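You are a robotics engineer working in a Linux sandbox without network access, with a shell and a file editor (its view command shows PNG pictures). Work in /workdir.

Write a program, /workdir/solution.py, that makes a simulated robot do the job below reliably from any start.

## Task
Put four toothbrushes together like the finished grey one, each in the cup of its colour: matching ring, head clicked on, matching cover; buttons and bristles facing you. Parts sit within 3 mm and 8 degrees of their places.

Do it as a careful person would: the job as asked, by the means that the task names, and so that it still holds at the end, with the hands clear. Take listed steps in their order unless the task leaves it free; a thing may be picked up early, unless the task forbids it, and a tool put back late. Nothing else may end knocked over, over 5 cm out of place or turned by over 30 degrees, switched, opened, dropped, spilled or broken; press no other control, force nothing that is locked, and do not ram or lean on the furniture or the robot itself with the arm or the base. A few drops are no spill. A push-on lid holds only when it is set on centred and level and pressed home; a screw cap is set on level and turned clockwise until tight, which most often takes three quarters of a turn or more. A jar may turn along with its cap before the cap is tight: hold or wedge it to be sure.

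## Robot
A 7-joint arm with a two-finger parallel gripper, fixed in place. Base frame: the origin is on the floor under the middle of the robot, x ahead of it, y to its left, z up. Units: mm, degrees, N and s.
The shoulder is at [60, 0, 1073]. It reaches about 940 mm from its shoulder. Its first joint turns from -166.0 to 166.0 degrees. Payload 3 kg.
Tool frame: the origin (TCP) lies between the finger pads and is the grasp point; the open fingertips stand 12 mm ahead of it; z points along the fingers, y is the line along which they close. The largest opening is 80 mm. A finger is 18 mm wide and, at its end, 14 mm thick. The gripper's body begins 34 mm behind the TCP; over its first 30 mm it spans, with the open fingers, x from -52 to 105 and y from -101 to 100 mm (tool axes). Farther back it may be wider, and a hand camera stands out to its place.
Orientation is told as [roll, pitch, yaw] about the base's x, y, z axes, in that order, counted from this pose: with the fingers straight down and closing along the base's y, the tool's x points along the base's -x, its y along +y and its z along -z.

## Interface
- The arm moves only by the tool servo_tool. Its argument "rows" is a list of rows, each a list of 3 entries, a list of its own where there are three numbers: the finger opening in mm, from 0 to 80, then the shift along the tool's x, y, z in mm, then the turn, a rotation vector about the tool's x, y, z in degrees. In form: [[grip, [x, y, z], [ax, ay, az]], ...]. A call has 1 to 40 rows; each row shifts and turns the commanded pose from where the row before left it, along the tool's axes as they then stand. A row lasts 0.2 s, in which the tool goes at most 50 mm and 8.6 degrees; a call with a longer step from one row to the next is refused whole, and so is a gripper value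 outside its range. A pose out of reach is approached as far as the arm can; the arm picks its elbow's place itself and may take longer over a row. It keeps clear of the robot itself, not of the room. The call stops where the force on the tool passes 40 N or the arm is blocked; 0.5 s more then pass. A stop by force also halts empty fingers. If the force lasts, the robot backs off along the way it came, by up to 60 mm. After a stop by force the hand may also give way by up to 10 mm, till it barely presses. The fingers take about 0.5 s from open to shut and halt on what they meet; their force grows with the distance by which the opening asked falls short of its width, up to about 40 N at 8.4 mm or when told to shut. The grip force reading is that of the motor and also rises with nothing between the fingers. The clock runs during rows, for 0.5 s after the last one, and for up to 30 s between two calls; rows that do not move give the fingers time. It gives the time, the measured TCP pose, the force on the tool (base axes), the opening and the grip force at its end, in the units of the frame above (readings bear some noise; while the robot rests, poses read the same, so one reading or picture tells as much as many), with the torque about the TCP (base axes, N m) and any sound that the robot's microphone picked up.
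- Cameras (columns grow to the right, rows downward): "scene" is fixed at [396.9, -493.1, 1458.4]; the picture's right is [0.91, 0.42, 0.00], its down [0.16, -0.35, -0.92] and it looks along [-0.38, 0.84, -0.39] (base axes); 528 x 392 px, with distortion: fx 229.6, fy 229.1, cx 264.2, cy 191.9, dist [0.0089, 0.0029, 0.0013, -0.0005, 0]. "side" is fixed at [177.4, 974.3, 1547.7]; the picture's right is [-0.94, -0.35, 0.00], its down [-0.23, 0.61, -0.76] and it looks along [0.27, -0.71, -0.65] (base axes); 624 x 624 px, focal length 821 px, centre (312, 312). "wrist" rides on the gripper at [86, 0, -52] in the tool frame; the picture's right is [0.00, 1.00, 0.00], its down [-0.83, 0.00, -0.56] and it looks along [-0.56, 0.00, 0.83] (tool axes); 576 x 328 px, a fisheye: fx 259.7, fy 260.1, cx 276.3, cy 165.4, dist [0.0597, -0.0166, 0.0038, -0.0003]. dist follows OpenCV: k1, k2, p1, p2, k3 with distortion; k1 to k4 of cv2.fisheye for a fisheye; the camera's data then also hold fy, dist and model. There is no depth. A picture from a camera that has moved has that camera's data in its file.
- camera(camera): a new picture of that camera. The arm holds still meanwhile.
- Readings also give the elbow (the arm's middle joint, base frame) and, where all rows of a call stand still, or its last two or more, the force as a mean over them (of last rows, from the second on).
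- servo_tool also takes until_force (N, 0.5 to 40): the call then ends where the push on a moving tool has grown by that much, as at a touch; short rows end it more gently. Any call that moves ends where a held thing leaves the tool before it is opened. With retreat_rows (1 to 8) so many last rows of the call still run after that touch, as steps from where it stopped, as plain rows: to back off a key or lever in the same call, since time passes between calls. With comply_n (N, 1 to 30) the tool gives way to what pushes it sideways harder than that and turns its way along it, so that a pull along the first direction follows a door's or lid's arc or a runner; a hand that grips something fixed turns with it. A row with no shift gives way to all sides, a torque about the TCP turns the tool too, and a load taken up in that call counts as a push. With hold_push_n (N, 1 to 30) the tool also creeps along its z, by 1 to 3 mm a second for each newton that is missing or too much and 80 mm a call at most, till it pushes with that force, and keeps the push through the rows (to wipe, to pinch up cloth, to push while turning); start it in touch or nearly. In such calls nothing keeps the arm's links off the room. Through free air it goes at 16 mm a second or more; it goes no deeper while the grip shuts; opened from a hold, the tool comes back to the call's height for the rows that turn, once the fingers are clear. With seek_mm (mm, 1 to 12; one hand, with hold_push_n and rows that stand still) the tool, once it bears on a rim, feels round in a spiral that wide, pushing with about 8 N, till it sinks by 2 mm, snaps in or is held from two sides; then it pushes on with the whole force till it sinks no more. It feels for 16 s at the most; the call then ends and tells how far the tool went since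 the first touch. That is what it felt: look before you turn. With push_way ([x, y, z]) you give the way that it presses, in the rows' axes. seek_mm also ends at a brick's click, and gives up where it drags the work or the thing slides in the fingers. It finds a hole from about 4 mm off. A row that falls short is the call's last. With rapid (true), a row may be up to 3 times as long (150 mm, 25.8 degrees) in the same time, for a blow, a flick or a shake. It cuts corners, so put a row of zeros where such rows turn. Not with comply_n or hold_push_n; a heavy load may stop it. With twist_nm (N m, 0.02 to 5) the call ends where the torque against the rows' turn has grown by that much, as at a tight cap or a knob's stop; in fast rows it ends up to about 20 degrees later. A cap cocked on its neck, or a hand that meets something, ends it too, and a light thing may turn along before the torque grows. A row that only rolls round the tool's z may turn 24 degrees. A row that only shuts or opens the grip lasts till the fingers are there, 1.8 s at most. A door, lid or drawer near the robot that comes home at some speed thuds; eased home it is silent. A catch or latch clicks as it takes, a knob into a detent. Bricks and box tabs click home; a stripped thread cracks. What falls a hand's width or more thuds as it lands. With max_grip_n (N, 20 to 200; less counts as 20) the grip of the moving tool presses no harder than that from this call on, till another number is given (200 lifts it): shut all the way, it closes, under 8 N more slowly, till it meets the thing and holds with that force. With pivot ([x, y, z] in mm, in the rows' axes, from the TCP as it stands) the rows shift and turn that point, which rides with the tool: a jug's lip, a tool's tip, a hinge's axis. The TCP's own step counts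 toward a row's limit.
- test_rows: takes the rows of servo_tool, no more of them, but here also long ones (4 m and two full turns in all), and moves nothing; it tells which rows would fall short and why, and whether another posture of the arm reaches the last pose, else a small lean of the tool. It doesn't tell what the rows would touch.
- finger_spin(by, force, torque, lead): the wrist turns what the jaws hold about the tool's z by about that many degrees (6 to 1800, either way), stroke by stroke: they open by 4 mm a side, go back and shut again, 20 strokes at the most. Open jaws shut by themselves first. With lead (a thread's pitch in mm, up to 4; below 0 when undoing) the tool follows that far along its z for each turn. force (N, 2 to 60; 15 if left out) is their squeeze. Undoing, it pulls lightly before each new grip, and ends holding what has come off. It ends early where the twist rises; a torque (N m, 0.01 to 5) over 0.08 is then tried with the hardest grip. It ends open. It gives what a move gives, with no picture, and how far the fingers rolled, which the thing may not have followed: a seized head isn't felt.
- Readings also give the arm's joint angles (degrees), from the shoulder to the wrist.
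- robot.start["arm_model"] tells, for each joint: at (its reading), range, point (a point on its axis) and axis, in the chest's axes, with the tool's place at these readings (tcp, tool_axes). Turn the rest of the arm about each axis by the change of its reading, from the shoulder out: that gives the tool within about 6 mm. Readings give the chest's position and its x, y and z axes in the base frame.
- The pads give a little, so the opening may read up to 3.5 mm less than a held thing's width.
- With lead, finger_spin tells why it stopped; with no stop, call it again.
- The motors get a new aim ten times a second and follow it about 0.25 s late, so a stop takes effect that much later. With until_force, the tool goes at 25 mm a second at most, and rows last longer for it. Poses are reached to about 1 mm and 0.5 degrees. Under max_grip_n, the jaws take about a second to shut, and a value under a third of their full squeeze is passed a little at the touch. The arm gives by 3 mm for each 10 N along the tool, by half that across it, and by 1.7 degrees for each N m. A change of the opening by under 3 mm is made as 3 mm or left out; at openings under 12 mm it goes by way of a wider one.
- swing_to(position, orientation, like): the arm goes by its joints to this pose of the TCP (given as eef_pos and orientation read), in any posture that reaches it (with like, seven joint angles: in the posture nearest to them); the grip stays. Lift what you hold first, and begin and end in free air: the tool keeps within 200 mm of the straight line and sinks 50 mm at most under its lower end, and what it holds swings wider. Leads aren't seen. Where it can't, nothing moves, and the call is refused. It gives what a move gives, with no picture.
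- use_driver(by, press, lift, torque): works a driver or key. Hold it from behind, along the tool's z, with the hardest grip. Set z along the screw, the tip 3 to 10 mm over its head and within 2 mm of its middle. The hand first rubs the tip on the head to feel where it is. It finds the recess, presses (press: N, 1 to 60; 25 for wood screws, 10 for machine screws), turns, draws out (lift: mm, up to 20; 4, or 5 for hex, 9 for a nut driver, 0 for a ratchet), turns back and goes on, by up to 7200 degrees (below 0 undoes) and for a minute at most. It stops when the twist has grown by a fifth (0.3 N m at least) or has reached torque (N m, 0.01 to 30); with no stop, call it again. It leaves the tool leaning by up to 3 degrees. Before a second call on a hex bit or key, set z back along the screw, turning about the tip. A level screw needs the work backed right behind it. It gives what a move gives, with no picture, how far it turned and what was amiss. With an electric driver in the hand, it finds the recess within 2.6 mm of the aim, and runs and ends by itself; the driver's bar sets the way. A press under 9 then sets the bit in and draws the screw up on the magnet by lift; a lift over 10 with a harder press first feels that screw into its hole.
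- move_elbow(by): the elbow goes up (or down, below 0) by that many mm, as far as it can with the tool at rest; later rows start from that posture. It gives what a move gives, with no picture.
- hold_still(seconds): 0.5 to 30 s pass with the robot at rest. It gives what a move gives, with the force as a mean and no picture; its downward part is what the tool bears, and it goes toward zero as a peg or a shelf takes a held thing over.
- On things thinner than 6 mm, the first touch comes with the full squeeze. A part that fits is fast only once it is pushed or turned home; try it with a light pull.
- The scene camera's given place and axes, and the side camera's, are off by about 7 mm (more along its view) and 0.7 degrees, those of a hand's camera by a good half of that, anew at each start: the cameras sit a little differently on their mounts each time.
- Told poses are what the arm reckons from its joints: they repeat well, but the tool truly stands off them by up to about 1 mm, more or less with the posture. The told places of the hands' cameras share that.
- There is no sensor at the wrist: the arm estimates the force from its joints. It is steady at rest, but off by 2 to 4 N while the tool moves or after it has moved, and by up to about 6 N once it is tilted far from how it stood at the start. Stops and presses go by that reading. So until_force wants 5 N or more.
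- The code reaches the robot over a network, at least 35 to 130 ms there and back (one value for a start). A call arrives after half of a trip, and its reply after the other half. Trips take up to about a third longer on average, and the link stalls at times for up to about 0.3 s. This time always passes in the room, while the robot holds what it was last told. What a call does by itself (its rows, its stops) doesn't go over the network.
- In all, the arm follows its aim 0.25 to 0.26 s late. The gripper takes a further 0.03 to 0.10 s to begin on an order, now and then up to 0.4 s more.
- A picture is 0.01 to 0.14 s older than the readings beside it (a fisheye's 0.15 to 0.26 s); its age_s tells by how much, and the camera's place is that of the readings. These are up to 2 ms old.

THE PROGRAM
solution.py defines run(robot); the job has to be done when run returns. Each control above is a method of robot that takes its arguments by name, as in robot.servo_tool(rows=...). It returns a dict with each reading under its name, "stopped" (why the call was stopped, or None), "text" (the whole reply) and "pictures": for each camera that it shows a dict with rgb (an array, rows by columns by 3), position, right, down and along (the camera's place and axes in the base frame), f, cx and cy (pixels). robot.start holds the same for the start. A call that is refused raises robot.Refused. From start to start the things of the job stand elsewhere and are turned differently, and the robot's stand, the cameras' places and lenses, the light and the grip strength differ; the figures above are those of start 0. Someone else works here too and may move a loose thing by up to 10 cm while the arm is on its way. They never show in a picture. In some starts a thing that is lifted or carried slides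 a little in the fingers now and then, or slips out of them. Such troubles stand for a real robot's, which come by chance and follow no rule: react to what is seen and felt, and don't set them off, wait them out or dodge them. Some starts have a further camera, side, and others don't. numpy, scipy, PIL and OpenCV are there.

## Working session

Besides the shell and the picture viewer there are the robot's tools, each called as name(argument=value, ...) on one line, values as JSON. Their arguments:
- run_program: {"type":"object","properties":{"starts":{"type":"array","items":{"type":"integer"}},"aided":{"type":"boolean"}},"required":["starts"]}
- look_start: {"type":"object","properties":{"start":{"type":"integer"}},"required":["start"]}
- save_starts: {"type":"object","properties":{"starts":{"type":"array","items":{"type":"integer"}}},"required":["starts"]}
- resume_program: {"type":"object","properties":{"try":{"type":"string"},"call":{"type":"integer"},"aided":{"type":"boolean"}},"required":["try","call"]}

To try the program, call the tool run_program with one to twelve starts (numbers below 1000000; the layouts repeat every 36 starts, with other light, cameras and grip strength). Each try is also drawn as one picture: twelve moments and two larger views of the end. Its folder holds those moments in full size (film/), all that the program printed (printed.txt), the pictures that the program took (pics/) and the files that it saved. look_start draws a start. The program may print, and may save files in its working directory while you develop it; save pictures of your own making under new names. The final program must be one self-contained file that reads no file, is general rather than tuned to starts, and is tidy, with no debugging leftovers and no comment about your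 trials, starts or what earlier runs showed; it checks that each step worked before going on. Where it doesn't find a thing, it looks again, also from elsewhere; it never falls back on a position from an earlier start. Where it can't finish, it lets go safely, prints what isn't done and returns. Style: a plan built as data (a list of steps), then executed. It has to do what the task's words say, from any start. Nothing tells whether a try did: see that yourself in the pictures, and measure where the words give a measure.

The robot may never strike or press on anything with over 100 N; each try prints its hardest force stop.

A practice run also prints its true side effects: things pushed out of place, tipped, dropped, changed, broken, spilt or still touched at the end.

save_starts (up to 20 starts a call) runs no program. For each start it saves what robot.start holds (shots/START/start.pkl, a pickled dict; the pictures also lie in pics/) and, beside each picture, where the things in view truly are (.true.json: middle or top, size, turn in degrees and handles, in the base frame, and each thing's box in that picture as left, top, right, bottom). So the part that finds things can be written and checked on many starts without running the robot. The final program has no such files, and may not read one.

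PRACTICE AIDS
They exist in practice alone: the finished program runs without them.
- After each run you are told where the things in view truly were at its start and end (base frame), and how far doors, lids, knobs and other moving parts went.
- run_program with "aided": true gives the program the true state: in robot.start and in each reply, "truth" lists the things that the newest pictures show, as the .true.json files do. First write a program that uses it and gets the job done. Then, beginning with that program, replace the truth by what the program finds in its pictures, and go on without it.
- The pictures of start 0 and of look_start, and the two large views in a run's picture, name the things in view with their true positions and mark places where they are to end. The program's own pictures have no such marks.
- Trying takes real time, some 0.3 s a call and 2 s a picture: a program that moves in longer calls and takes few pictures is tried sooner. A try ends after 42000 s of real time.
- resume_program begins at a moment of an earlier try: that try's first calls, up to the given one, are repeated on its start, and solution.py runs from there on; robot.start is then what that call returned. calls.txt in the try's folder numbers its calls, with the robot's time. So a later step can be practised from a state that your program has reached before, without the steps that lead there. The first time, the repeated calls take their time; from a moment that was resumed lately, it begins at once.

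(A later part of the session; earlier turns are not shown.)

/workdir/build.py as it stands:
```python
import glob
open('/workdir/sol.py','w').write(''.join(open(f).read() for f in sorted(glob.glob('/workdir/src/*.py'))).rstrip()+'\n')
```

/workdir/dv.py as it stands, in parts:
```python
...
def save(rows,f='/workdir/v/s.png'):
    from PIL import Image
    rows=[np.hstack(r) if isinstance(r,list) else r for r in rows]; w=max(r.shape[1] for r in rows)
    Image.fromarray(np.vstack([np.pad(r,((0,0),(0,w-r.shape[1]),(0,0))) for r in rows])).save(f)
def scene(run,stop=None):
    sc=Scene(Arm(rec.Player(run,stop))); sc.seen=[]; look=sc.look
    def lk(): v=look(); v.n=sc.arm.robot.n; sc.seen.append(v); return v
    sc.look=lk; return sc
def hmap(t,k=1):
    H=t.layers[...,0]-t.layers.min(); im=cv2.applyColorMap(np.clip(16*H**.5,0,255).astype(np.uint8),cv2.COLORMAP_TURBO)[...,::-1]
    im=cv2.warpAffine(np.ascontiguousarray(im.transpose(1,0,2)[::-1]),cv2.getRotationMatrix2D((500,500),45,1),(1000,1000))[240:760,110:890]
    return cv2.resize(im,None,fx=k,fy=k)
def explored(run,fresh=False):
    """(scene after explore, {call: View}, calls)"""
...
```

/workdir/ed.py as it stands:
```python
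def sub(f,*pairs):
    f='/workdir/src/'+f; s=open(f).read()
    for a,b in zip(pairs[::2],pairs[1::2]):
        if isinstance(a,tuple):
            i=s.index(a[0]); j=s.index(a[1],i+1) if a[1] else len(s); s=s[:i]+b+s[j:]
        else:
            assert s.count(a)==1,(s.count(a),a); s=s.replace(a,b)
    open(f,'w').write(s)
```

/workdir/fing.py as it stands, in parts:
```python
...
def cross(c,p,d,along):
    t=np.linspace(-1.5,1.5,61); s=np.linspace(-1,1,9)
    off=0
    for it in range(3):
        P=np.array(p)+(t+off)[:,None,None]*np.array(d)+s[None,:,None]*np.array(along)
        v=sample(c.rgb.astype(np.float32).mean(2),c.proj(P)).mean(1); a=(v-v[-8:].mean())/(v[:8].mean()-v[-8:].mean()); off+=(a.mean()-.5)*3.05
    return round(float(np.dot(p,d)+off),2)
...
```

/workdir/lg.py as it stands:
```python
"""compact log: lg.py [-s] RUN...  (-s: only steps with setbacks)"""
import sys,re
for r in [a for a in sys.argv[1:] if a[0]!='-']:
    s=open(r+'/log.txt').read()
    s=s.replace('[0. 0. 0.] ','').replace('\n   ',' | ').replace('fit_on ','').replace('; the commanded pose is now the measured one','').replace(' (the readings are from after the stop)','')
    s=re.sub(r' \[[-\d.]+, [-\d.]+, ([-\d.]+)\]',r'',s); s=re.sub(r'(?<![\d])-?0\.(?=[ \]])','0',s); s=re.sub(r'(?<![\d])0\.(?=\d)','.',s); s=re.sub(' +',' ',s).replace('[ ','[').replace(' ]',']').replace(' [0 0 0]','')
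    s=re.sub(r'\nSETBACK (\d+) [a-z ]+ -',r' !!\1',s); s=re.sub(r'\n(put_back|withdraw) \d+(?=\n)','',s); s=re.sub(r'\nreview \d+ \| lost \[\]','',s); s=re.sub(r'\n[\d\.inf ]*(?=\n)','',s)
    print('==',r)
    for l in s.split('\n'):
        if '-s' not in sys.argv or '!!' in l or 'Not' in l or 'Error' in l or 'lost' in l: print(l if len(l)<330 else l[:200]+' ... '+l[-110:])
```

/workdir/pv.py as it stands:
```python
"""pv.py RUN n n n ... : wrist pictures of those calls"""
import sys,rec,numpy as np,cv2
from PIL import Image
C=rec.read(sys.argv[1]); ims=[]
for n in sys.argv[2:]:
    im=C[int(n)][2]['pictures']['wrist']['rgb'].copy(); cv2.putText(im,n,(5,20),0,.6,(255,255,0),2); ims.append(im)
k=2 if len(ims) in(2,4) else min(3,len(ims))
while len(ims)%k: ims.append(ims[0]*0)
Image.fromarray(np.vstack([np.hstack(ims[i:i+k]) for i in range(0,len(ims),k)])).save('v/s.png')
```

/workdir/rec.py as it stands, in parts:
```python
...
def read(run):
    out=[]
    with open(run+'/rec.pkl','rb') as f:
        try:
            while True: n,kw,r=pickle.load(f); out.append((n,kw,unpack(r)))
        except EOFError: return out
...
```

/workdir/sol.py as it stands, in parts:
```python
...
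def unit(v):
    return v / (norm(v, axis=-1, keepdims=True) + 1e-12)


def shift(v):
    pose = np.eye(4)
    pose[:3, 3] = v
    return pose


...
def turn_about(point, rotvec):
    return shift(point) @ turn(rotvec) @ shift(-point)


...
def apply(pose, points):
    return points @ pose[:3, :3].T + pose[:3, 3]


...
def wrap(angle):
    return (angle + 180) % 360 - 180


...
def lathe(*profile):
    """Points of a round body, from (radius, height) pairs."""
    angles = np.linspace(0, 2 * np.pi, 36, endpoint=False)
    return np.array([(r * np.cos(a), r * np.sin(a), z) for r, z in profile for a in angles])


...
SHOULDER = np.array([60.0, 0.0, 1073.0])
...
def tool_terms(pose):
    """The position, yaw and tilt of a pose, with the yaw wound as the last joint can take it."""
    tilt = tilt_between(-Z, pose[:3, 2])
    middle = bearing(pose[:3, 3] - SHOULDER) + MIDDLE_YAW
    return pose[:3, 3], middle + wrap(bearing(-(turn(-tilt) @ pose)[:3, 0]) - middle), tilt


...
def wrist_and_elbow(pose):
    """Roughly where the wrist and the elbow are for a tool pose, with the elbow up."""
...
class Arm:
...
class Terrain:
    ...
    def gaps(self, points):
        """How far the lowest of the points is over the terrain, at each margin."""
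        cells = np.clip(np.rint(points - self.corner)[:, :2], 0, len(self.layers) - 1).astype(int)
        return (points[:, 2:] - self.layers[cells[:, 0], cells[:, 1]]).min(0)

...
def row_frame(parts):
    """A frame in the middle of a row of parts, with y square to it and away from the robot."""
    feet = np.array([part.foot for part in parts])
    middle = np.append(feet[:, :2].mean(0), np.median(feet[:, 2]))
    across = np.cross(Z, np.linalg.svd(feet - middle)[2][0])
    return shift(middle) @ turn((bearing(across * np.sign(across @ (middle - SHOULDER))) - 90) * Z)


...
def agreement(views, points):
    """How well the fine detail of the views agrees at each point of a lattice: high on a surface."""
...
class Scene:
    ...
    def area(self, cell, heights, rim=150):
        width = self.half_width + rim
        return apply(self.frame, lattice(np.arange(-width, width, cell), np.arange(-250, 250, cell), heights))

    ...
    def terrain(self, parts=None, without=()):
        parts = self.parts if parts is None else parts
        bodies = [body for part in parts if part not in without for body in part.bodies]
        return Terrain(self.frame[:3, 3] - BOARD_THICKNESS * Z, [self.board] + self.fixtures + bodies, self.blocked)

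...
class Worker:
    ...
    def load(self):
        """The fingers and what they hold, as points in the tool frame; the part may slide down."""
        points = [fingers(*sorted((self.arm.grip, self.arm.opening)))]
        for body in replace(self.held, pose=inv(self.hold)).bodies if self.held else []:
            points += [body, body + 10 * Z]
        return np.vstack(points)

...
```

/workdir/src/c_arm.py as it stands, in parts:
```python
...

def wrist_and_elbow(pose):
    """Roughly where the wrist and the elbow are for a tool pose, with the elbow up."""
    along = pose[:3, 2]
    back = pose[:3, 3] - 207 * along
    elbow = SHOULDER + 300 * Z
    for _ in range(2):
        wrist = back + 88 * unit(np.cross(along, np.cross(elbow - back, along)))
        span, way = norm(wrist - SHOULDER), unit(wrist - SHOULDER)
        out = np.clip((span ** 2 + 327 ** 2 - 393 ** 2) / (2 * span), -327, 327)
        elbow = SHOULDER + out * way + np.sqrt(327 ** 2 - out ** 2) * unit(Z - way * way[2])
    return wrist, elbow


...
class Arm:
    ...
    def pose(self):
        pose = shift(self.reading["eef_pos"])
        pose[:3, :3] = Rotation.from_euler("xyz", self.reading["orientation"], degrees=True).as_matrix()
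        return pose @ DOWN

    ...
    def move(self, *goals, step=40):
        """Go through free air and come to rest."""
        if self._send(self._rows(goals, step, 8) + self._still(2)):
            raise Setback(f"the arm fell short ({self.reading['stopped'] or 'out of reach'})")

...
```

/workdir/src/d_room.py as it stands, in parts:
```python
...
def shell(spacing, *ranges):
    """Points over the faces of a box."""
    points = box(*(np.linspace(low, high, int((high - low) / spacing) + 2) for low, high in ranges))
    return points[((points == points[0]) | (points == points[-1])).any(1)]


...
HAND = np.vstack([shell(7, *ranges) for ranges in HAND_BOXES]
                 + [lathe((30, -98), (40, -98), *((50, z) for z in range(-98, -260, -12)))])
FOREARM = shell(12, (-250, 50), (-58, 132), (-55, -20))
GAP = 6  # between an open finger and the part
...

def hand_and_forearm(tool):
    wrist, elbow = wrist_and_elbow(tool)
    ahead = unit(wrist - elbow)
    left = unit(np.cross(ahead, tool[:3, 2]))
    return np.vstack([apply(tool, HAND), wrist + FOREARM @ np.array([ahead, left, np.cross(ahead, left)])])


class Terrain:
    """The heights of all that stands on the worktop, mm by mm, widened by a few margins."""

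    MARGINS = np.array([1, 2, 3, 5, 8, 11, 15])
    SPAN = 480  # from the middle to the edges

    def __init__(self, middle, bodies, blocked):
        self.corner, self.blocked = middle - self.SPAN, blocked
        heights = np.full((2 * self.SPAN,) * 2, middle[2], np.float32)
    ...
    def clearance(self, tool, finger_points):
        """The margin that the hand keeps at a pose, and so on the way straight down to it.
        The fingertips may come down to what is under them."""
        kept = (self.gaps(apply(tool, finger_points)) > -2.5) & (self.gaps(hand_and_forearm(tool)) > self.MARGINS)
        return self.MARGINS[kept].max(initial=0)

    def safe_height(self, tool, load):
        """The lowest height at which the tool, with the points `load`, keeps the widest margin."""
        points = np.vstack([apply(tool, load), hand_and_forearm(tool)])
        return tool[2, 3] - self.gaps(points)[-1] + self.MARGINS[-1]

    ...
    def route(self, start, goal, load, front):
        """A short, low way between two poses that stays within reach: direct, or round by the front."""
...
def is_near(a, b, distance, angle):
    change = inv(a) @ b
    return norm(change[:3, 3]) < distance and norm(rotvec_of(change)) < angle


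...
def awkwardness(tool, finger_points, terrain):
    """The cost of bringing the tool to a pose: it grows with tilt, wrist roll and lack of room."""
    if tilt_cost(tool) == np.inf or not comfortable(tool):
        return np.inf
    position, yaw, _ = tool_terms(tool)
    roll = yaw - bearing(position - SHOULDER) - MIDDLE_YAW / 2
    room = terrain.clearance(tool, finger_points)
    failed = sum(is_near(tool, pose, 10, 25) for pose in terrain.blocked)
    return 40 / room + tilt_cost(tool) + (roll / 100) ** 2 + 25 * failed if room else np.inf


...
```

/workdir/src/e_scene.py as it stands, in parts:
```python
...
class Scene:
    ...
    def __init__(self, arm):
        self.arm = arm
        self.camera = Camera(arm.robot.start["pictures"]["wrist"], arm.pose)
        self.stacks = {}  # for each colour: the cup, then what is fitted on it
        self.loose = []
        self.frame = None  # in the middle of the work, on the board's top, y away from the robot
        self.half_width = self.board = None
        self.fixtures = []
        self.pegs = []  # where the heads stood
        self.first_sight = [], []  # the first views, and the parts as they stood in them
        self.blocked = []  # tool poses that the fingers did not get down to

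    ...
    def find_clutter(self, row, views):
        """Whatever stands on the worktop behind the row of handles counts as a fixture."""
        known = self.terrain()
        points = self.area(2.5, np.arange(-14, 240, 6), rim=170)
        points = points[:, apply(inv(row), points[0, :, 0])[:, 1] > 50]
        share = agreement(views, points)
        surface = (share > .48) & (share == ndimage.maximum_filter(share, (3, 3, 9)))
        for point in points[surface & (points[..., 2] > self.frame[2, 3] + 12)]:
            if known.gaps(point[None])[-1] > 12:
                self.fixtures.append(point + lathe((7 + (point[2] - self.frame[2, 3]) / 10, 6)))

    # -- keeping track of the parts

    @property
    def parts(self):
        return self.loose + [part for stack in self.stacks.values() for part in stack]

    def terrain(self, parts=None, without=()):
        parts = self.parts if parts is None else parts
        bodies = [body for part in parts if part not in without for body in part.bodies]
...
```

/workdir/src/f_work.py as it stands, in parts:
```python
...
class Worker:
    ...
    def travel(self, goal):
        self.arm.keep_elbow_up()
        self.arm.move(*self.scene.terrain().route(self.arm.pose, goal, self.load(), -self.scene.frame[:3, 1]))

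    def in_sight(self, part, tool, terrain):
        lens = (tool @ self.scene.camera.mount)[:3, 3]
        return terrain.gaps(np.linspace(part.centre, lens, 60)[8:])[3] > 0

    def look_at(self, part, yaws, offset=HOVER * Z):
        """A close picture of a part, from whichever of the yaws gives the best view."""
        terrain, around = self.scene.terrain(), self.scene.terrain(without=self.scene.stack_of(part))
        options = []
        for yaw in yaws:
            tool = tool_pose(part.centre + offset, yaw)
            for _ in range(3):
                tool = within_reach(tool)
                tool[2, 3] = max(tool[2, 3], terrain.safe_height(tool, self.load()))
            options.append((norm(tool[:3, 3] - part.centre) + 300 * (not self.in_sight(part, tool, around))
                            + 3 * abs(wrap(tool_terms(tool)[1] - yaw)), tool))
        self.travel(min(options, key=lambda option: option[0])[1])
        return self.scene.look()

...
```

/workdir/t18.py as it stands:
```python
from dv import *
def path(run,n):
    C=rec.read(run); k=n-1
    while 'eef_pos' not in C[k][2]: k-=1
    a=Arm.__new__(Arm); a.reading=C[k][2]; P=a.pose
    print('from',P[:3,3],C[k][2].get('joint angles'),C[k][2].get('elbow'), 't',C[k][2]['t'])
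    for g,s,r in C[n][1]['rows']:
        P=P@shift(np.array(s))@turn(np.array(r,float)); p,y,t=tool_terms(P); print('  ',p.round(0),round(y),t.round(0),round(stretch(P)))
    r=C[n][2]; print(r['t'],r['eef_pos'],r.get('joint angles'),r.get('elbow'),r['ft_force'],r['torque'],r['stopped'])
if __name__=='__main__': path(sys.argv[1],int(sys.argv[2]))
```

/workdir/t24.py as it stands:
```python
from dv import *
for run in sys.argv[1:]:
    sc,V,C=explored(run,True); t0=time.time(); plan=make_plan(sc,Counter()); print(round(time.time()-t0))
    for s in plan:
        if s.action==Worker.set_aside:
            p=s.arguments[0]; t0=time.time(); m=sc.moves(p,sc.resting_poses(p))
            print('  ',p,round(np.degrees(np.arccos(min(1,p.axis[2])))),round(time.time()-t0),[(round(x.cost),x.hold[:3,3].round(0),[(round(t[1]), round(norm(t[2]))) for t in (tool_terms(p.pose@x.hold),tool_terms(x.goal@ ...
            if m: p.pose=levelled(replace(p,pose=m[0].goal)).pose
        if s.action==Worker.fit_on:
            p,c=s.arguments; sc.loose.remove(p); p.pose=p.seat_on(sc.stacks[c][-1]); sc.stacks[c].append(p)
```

```bash
cd /workdir && python tl.py runs/021_start0 125 131; python t18.py runs/021_start0 129 | sed -n '1p;16,40p'; python tl.py runs/022_start26 224 231 | cut -c1-150;  python lg.py runs/022_start26 | tail -14; python pv.py runs/021_start0 128 132
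```

```text
125 camera 
      125 brush head [ 525.  418. 1062.] {'yaw': -45.0, 'tilt': 0}
126 test_rows 
127 servo 17  t 910.5 [571.1, 528.4, 965.1] [-0.4, 0.3, 99.7] F [0.2, 0.8, 0.9] w 39.0 0.0  
128 camera 
129 servo 31  t 916.9 [572.5, 529.7, 980.4] [-0.3, 30.6, -149.6] F [0.7, -1.1, 1.1] w 39.0 0.0 stopped in row 28: the arm was blocked (hand on something outside); the commanded pose is now the measured one 
130 servo 10  t 919.6 [548.8, 504.7, 1156.6] [-0.1, -0.4, -149.5] F [0.4, 0.1, 0.7] w 39.0 0.1  
131 servo 24  t 925.0 [263.1, 530.3, 1156.1] [-0.3, 0.0, 45.0] F [1.0, 0.6, 0.4] w 80.0 0.0  
from [571.1 528.4 965.1] [36.0, 40.4, 14.0, 75.9, -10.5, 64.7, -48.5] [263.0, 173.0, 1262.1] t 910.5
   [ 571.  529. 1113.] 171 [ 10. -17.   0.] 621
   [ 571.  529. 1113.] 171 [ 10. -17.   0.] 621
   [ 571.  529. 1112.] 178 [ 11. -19.   0.] 615
   [ 571.  529. 1112.] 178 [ 11. -19.   0.] 615
   [ 571.  529. 1095.] 185 [ 12. -20.   0.] 603
   [ 571.  529. 1077.] 192 [ 13. -22.   0.] 592
   [ 571.  529. 1060.] 199 [ 14. -24.   0.] 582
   [ 571.  529. 1042.] 206 [ 15. -25.   0.] 572
   [ 571.  529. 1042.] 206 [ 15. -25.   0.] 572
   [ 571.  529. 1018.] 208 [ 15. -26.   0.] 567
   [571. 529. 993.] 210 [ 15. -26.   0.] 563
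   [571. 529. 993.] 210 [ 15. -26.   0.] 563
   [571. 529. 959.] 210 [ 15. -26.   0.] 560
   [571. 529. 925.] 210 [ 15. -26.   0.] 560
   [571. 529. 925.] 210 [ 15. -26.   0.] 560
   [571. 529. 925.] 210 [ 15. -26.   0.] 560
   [571. 529. 925.] 210 [ 15. -26.   0.] 560
916.9 [572.5, 529.7, 980.4] [26.4, 29.8, 21.2, 102.0, -41.5, 24.6, -133.9] [247.0, 126.2, 1308.9] [0.7, -1.1, 1.1] [0.08, 0.11, 0.13] stopped in row 28: the arm was blocked (hand on something outside); the commanded pose is now the measured one
224 camera 
225 servo 14  t 439.0 [581.4, 519.2, 925.5] [-0.3, 0.1, 45.6] F [0.2, -0.4, -0.2] w 33.1 0.0  
226 camera 
227 servo 9 6 t 441.6 [581.7, 519.3, 900.3] [-0.3, 0.1, 45.1] F [-0.2, 0.2, 0.0] w 33.1 0.0  
228 servo 9 6 t 443.8 [581.4, 519.9, 885.1] [0.3, -0.4, 44.6] F [-0.2, -0.2, 1.4] w 33.1 0.1 stopped in row 8: the force on the tool changed by as muc
229 servo 5 6 t 445.1 [581.8, 518.8, 885.4] [0.2, -0.1, 45.0] F [0.2, -0.5, 0.9] w 33.1 0.1 stopped in row 4: the force on the tool changed by as much
230 servo 12  t 448.3 [556.8, 494.7, 1157.8] [0.1, 0.3, 45.0] F [0.1, 0.3, 0.9] w 33.1 0.0  
231 servo 9  t 450.7 [334.2, 458.8, 1157.8] [-0.4, 0.0, 45.3] F [0.6, 0.2, 1.3] w 79.9 0.1  
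white head yellow 201 | grasp 6 68 [(45, 0), (45, 0)] | w 12.0 | track .61 [.1 -.1 0] | short 6.6 | short 6.3 | push 20 snap | seen .52 [-.5 -.5 -.2]
blue cover blue 221 | grasp 7 16 [(45, 0), (-45, 0)] !!229 something is in the way of the fingers
bco:16 tri:17 phe:6 yco:29@3 the:6 pco:9 tco:6 
blue cover blue 258 | grasp 16 16 [(226, 20), (135, 20)] | w 20.6 | short -.3 | seen .98 [0 -.3 -.5]
teal ring teal 275 | grasp 17 16 [(220, 20), (100, 20)] | w 17.3 | track .72 [-.1 -.3 0] | short .5 | seen .47 [0 0 .9]
square pink 292 | track .93 [0 .1 0] | spin 1.3
white head pink 294 | grasp 6 68 [(45, 0), (45, 0)] | w 12.0 | track .61 | short 12.2 | short 6.7 | push 20 snap | seen .51 [.2 -.3 -.1]
set_aside yellow cover 314 | grasp 77 16 [(131, 15), (120, 15)] | w 17.5 | grasp 32 16 [(120, 25), (150, 52)] | w 17.5
yellow cover yellow 348 | grasp 6 16 [(61, 0), (135, 0)] | w 20.6 | short .2 | seen .93 [-.1 -.6 .2] [0 0 1.]
square teal 368 | track .96 [-.7 .8 0] | spin 3.5
white head teal 370 | grasp 6 68 [(45, 0), (45, 0)] | w 12.0 | track .44 [.2 -.1 0] | short 12.4 | short 7.1 | push 20 snap | seen .47 [.6 -.4 0]
pink cover pink 390 | grasp 9 16 [(42, 10), (135, 10)] | w 20.6 | short .4 | seen .96 [-.1 -.3 .8]
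teal cover teal 407 | grasp 6 16 [(60, 0), (135, 0)] | w 20.6 | short -.2 | seen .99 [-.1 -.4 -.2] [0 0 -1.]
```

View /workdir/runs/021_start0/film.png

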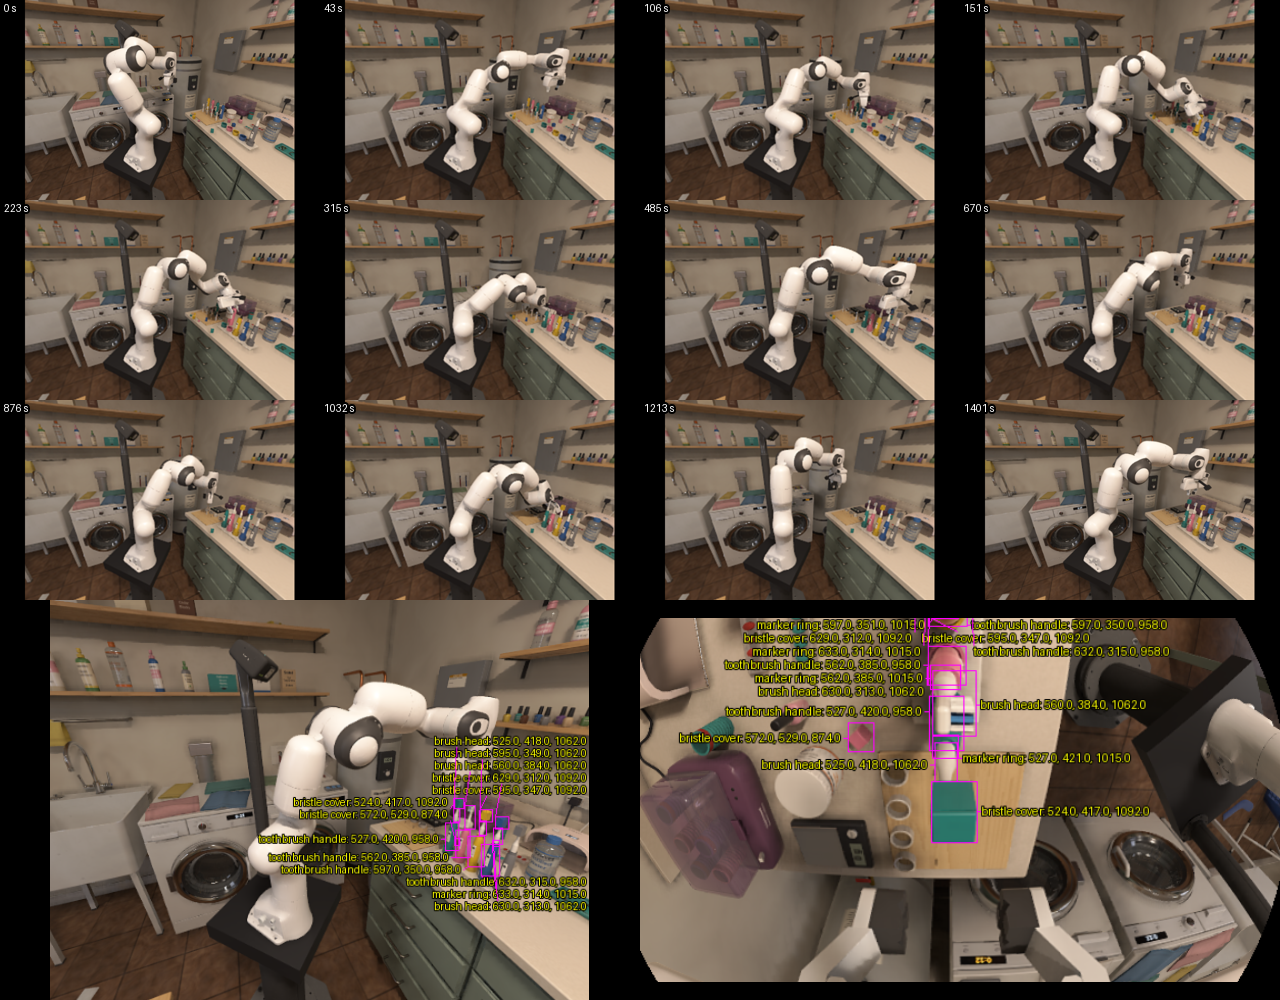

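```bash
cd /workdir && cat > t33.py <<'E'
from dv import *
def fk(C,q):
    M=C[0][2]['arm_model']; ch=np.array(C[0][2]['chest position']); T=np.eye(4); out=[]
    J=M['joints'] if isinstance(M,dict) and 'joints' in M else M
    for j,a in zip(J,q):
        out.append((apply(T,np.array(j['point'])+ch),T[:3,:3]@j['axis']))
        T=T@turn_about(np.array(j['point'])+ch,np.array(j['axis'])*(a-j['at']))
    return out
if __name__=='__main__':
  C0=rec.read('runs/020_start0')[:1]
  for run in sys.argv[1:]:
    C=rec.read(run); E=[]
    for i,(n,kw,r) in enumerate(C):
        if 'joint angles' not in r: continue
        a=Arm.__new__(Arm); a.reading=r; J=fk(C0,r['joint angles']); w,e=wrist_and_elbow(a.pose)
        way=unit(J[5][0]-SHOULDER); up=unit(Z-way*way[2]); d=np.array(r['elbow'])-SHOULDER
        sw=np.degrees(np.arctan2(d@np.cross(up,way),d@up))
        E.append((i,sw,norm(w-J[5][0]),norm(tool_terms(a.pose)[2]),J[5][0][2]))
        if 'blocked' in str(r['stopped']) and i<130: print(i,w,[x[0] for x in J[3:]],J[5][1],sw)
    E=np.array(E); print(run,np.percentile(E[:,1],[0,5,25,50,75,95,100]),np.percentile(E[:,2],[50,90,100]))
    print(E[np.argsort(-E[:,2])[:40:8]].round())
E
python t33.py runs/021_start0 runs/022*; cat > t30.py <<'E'
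from dv import *
save([hmap(explored(r)[0].terrain())[:330] for r in sys.argv[1:]])
E
python t30.py runs/022_start26 runs/022_start0
```

```text
Traceback (most recent call last):
  File "/workdir/t33.py", line 15, in <module>
    a=Arm.__new__(Arm); a.reading=r; J=fk(C0,r['joint angles']); w,e=wrist_and_elbow(a.pose)
                                       ~~^^^^^^^^^^^^^^^^^^^^^^
  File "/workdir/t33.py", line 6, in fk
    out.append((apply(T,np.array(j['point'])+ch),T[:3,:3]@j['axis']))
                                 ~^^^^^^^^^
TypeError: string indices must be integers, not 'str'
```

View /workdir/v/s.png

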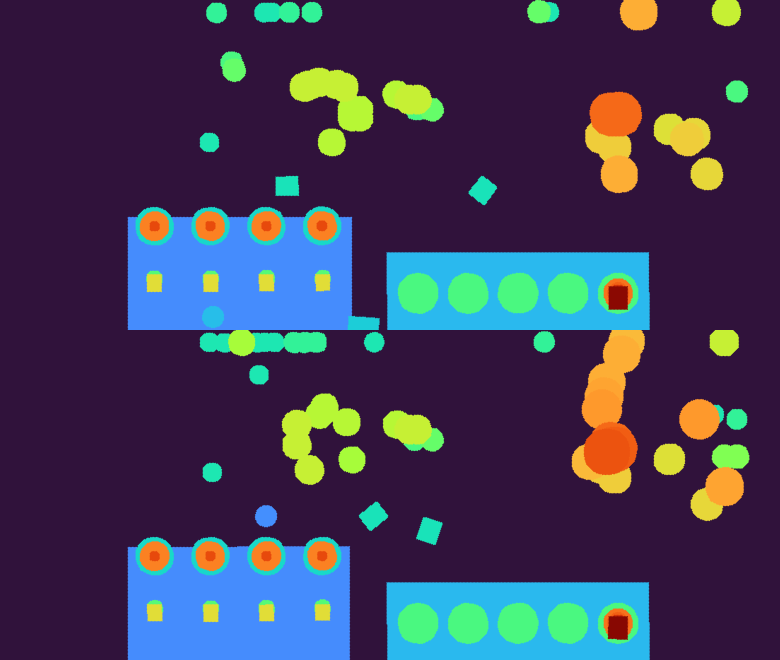

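```bash
cd /workdir && python - <<'E'
import rec
print(str(rec.read('runs/020_start26')[0][2]['arm_model'])[:400])
E
cat > t34.py <<'E'
from dv import *
import os
ims=[]
for r in ['runs/022_start26','runs/022_start0','runs/022_start1','runs/020_start8','runs/020_start19','runs/020_start34','runs/019_start2','runs/019_start9','runs/019_start11']:
    sc,V,C=explored(r); views=sc.first_sight[0]; row=row_frame([p for p in sc.loose if p.kind=='handle'])
    points = sc.area(2.5, np.arange(-14, 240, 6), rim=170)
    points = points[:, apply(inv(row), points[0, :, 0])[:, 1] > 50]
    if not os.path.exists(r+'/ag.npy'): np.save(r+'/ag.npy',agreement(views, points))
    share=np.load(r+'/ag.npy')
    sc.fixtures=sc.fixtures[:16]; known=sc.terrain()
    high=points[..., 2] > sc.frame[2, 3] + 12
    crest=high&(share == ndimage.maximum_filter(share, (1, 1, 15)))
    grown=ndimage.binary_dilation(crest&(share>.48),np.ones((5,5,3)),int(sys.argv[2]),crest&(share>float(sys.argv[1])))
    P=np.array([p for p in points[::2,::2][grown[::2,::2]] if known.gaps(p[None])[-1] > 12])
    for p in P: sc.fixtures.append(p + lathe((2 + (p[2] - sc.frame[2, 3]) / 15, 6)))
    im=hmap(sc.terrain())[:260,120:].copy(); cv2.circle(im,(204,110),40,(255,255,255)); ims.append(im); print(len(P),end=' ')
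ims.append(ims[0]*0)
save([ims[i:i+2] for i in range(0,10,2)])
E
python t34.py .3 6
```

```text
{'at': [72.3, -5.19, 15.83, 112.05, 1.48, 72.97, 87.64], 'range': [[-164.0, 164.0], [-99.0, 99.0], [-164.0, 164.0], [6.0, 174.0], [-164.0, 164.0], [-33.0, 179.0], [-209.0, 119.0]], 'point': [[60.0, 0.0, 0.0], [60.0, 0.0, 0.0], [51.3, -27.2, 314.7], [53.9, 54.9, 321.9], [67.9, 446.0, 288.1], [67.9, 446.0, 288.1], [71.5, 533.9, 181.1]], 'axis': [[0.0, 0.0, 1.0], [-0.9527, 0.304, 0.0], [-0.0275, -0.0
554 632 542 591 1028 900 569 565 622 
```

View /workdir/v/s.png

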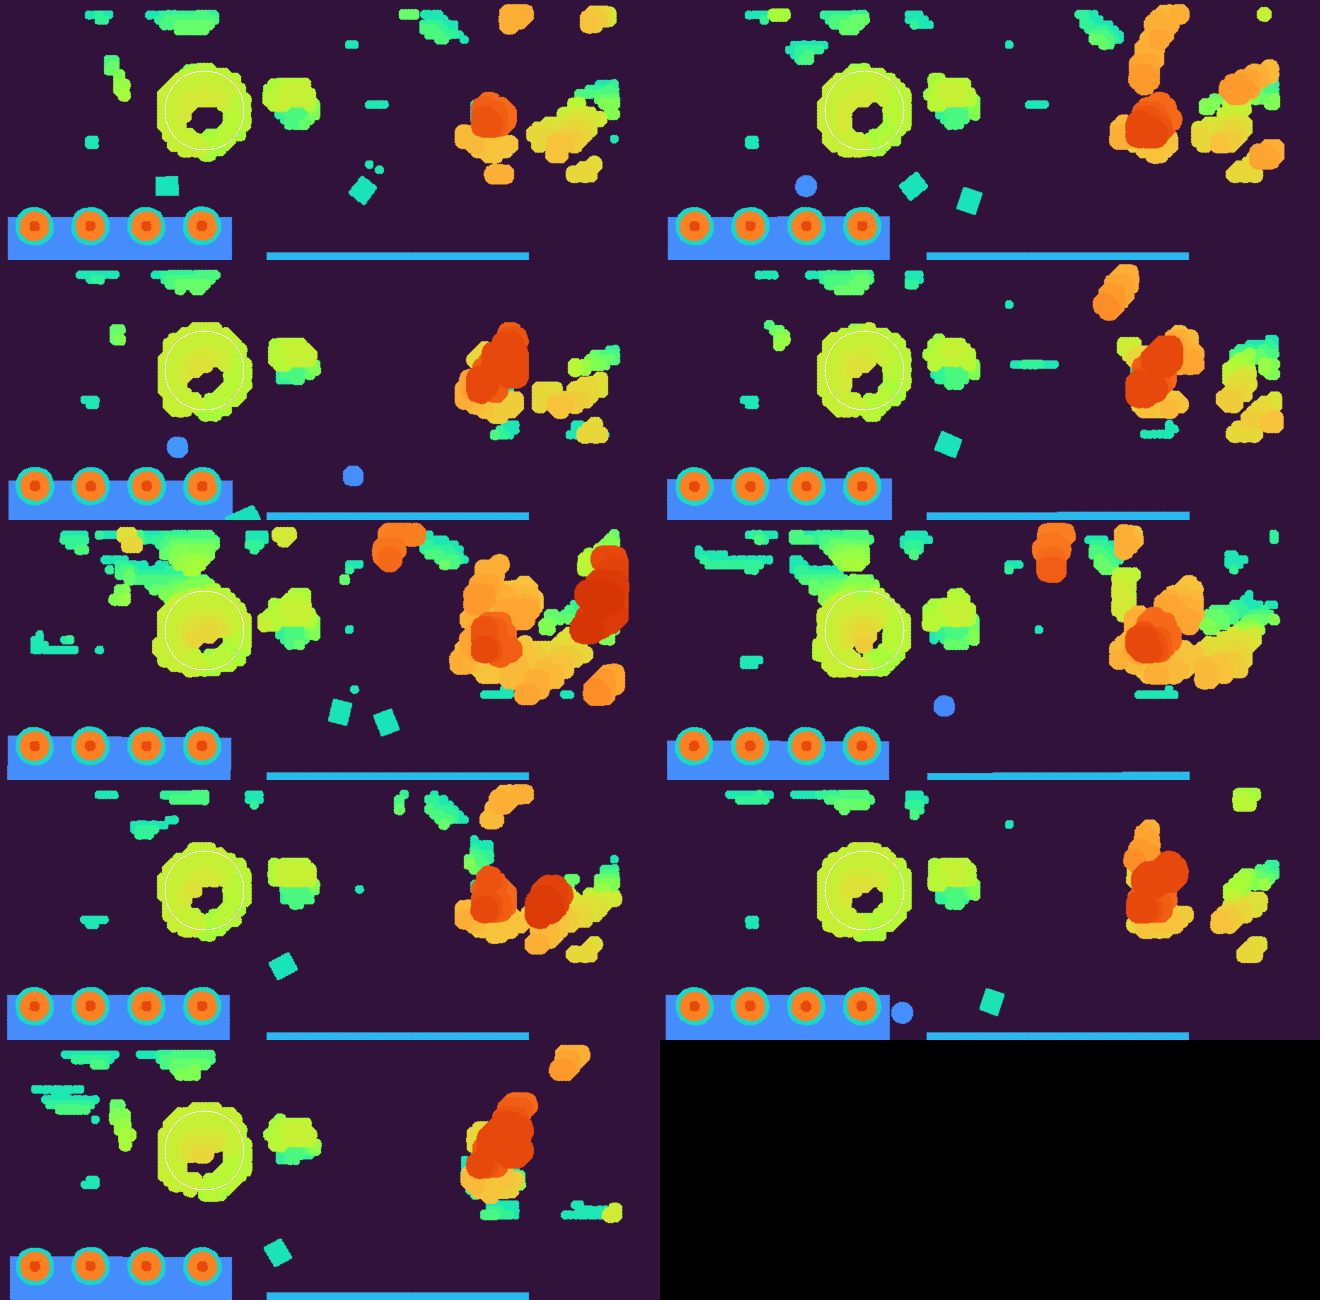

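```bash
cd /workdir && cat > e1.py <<'E'
from ed import sub
sub('e_scene.py',
('''        surface = (share > .48)''','''    # -- keeping track'''),
'''        crest = (share == ndimage.maximum_filter(share, (1, 1, 15))) & (points[..., 2] > self.frame[2, 3] + 12)
        surface = ndimage.binary_dilation(crest & (share > .48), np.ones((5, 5, 3)), 6, crest & (share > .31))
        for point in points[::2, ::2][surface[::2, ::2]]:
            if known.gaps(point[None])[-1] > 12:
                half = 2.5 + ((point[2] - self.frame[2, 3]) / 55) ** 2
                self.fixtures.append(point + box((-half, half), (-half, half), (4,)))

''')
E
python e1.py; python - <<'E'
s=open('/workdir/t33.py').read()
s=s.replace("    J=M['joints'] if isinstance(M,dict) and 'joints' in M else M\n","    J=[dict(point=p,axis=a,at=t) for p,a,t in zip(M['point'],M['axis'],M['at'])]\n")
open('/workdir/t33.py','w').write(s)
E
python t33.py runs/021_start0 runs/022*
```

```text
129 [ 444.28  406.88 1118.48] [array([ 247.32,  126.19, 1308.79]), array([ 469.12,  394.95, 1127.57]), array([ 469.12,  394.95, 1127.57]), array([ 528.92,  504.26, 1066.95])] [-0.89  0.28 -0.36] -10.368736314482156
runs/021_start0 [-27.91 -23.53 -13.76  -7.27  -2.1    3.41   8.21] [ 6.94 19.8  36.29]
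[[  51.  -28.   36.    0. 1133.]
 [  67.   -9.   33.   55. 1120.]
 [  63.   -8.   31.   55. 1148.]
 [   4.  -12.   19.    0. 1130.]
 [   9.   -8.   16.    1. 1085.]]
runs/022_start0 [-18.84 -12.2   -4.85  -3.24  -0.87  10.68  22.16] [ 5.14 11.75 23.56]
[[ 166.  -19.   24.   10. 1064.]
 [ 280.  -13.   14.    0. 1143.]
 [  55.   11.   12.   10. 1199.]
 [ 145.   -5.   12.   40. 1219.]
 [ 158.   -1.   11.   40. 1224.]]
runs/022_start1 [-29.43 -17.72  -3.82  -0.8    2.3    6.08  10.84] [ 4.7  15.14 28.12]
[[ 197.  -18.   28.   10. 1064.]
 [ 180.  -21.   21.   40. 1184.]
 [ 169.  -26.   19.   57. 1053.]
 [ 154.   11.   15.    0. 1136.]
 [ 162.    5.   12.   19. 1092.]]
runs/022_start26 [-6.05 -0.61  4.86  7.98 10.35 13.67 23.31] [ 6.57 12.   20.28]
[[ 340.    6.   20.   25. 1089.]
 [ 333.    9.   13.    0. 1136.]
 [ 132.    7.   13.    0. 1089.]
 [ 414.    7.   12.    0. 1090.]
 [ 218.   13.   12.    0. 1294.]]
```

```bash
cd /workdir && cat > e1.py <<'E'
from ed import sub
sub('c_arm.py',
'''def wrist_and_elbow(pose):
    """Roughly where the wrist and the elbow are for a tool pose, with the elbow up."""''',
'''def wrist_and_elbow(pose, sway=0.0):
    """Roughly where the wrist and the elbow are for a tool pose, with the elbow up or swayed aside."""''',
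'''        elbow = SHOULDER + out * way + np.sqrt(327 ** 2 - out ** 2) * unit(Z - way * way[2])
''','''        up = unit(Z - way * way[2] + sway * (way[1] * X - way[0] * Y))
        elbow = SHOULDER + out * way + np.sqrt(327 ** 2 - out ** 2) * up
''',
'''unit(np.cross(along, np.cross(elbow - back, along)))''','''unit(elbow - back - along * (along @ (elbow - back)))''')
sub('d_room.py',
'FOREARM = shell(12,','FOREARM = shell(18,',
('def hand_and_forearm(tool):','class Terrain'),'''def forearm(tool):
    """The underside of the forearm and wrist, for the sways that the elbow usually takes."""
    points = []
    for sway in (-.22, .22):
        wrist, elbow = wrist_and_elbow(tool, sway)
        ahead = unit(wrist - elbow)
        left = unit(np.cross(ahead, tool[:3, 2]))
        points.append(wrist + FOREARM @ np.array([ahead, left, np.cross(ahead, left)]))
    return np.vstack(points)


''',
'''        kept = (self.gaps(apply(tool, finger_points)) > -2.5) & (self.gaps(hand_and_forearm(tool)) > self.MARGINS)
        return self.MARGINS[kept].max(initial=0)
''','''        kept = (self.gaps(apply(tool, finger_points)) > -2.5) & (self.gaps(apply(tool, HAND)) > self.MARGINS)
        return self.MARGINS[kept].max() if kept.any() and self.gaps(forearm(tool))[-2] > 0 else 0
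''',
'''[apply(tool, load), hand_and_forearm(tool)]''','''[apply(tool, load), apply(tool, HAND), forearm(tool)]''',
'''    def safe_height(self''','''    def failures(self, tool):
        """How often the hand was blocked on its way down to about this pose."""
        return sum(is_near(tool, shift((tool - pose)[2, 3] * Z) @ pose, 10, 25) for pose in self.blocked)

    def safe_height(self''',
'''    failed = sum(is_near(tool, pose, 10, 25) for pose in terrain.blocked)
''','',
'25 * failed if room','25 * terrain.failures(tool) if room')
sub('e_scene.py','# tool poses that the fingers did not get down to','# tool poses that the hand did not get down to')
sub('f_work.py',
'''        self.arm.move(*self.scene.terrain().route(self.arm.pose, goal, self.load(), -self.scene.frame[:3, 1]))
''','''        try:
            self.arm.move(*self.scene.terrain().route(self.arm.pose, goal, self.load(), -self.scene.frame[:3, 1]))
        except Setback:
            self.scene.blocked.append(goal)
            raise
''',
'''            options.append((norm(tool[:3, 3] - part.centre) + 300 * (not self.in_sight(part, tool, around))
                            + 3 * abs(wrap(tool_terms(tool)[1] - yaw)), tool))
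''','''            flaws = terrain.failures(tool) + (not self.in_sight(part, tool, around))
            turned_back = abs(wrap(tool_terms(tool)[1] - yaw))
            options.append((norm(tool[:3, 3] - part.centre) + 3 * turned_back + 300 * flaws, tool))
''')
E
python e1.py; (python t24.py runs/022_start{0,1,26} runs/020_start8 > o1.txt 2>&1 &  sleep 2; python t24.py runs/020_start{19,34} runs/019_start{11,2} > o2.txt 2>&1; wait); cat o1.txt o2.txt
```

```text
bha:40 yha:24 pha:23 yri:8 tha:23 bri:22 bhe:8 pri:16 yhe:6 bco:30@1 tri:16 phe:7 yco:8 the:33 pco:42@2 tco:6 
27
   blue cover 0 1 [(15, array([ 0.,  0., 23.]), [(116, 10), (90, 10)], 1.0)]
   pink cover 0 0 [(27, array([-0.,  0., 23.]), [(83, 10), (60, 10)], 1.0)]
bha:40 yha:23 bri:27 pha:23 yri:16 bhe:8 tha:23 pri:28 yhe:6 bco:9 tri:16 phe:6 yco:37@6 the:6 pco:10 tco:6 
18
   yellow cover 86 1 [(91, array([-12.,   0.,  24.]), [(-22, 25), (113, 25)], 0.08)]
bha:39 yha:24 bri:26 pha:23 yri:11 bhe:8 tha:23 pri:11 yhe:6 bco:17 tri:17 phe:6 yco:28@12 the:6 pco:9 tco:25@1 
21
   teal cover 0 0 [(11, array([-0.,  0., 16.]), [(7, 0), (60, 0)], 1.0)]
   yellow cover 90 1 [(78, array([ 0.,  5., 16.]), [(131, 15), (120, 15)], 0.0)]
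bha:40 yha:24 bri:15 pha:23 yri:8 bhe:8 tha:23 pri:8 yhe:6 bco:24 tri:8 phe:6 yco:30@6 the:7 pco:36@3 tco:6 
27
   pink cover 0 1 [(27, array([ 0.,  0., 15.]), [(90, 10), (68, 10)], 1.0)]
   yellow cover 90 2 [(85, array([-9.,  0., 16.]), [(140, 20), (-30, 20)], 0.0)]
bha:39 yha:24 pha:24 yri:10 bri:33 bhe:10 tha:24 pri:17 yhe:6 bco:30@1 tri:9 phe:6 yco:37@1 the:6 pco:10 tco:8 
29
   yellow cover 0 0 [(24, array([ 0., -0., 23.]), [(-25, 20), (60, 20)], 1.0)]
   blue cover 0 1 [(12, array([ 0.,  0., 16.]), [(212, 10), (30, 10)], 1.0)]
bha:40 yha:24 bri:30@2 pha:24 yri:16 bhe:8 tha:24 pri:30@3 yhe:6 bco:10 tri:11 phe:6 yco:8 the:6 pco:6 tco:7 
16
   blue ring 90 2 [(41, array([ 0., 11.,  5.]), [(141, 10), (180, 45)], 0.82)]
   pink ring 0 1 [(18, array([-0.,  0., 16.]), [(217, 20), (190, 20)], 1.0)]
bha:40 yha:23 bri:28 pha:23 yri:9 bhe:8 tha:23 pri:32@7 yhe:6 bco:31@3 tri:17 phe:6 yco:27@6 the:6 pco:6 tco:21@15 
52
   blue cover 0 1 [(15, array([ 0.,  0., 14.]), [(60, 0), (45, 0)], 1.0)]
   yellow cover 90 2 [(55, array([ 0.,  8., 16.]), [(120, 20), (180, 57)], 0.97)]
   pink ring 41 2 [(22, array([-7.,  6., 15.]), [(58, 18), (138, 13)], 0.82)]
   teal cover 16 2 [(6, array([ 0.,  0., 16.]), [(94, 11), (90, 10)], 1.0)]
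bha:39 yha:23 bri:16 pha:23 yri:11 bhe:8 tha:23 pri:9 yhe:6 bco:18 tri:9 phe:6 yco:10 the:6 pco:7 tco:30@15 
30
   teal cover 90 2 [(44, array([ 0., -8., 23.]), [(22, 15), (150, 62)], 0.97)]
```

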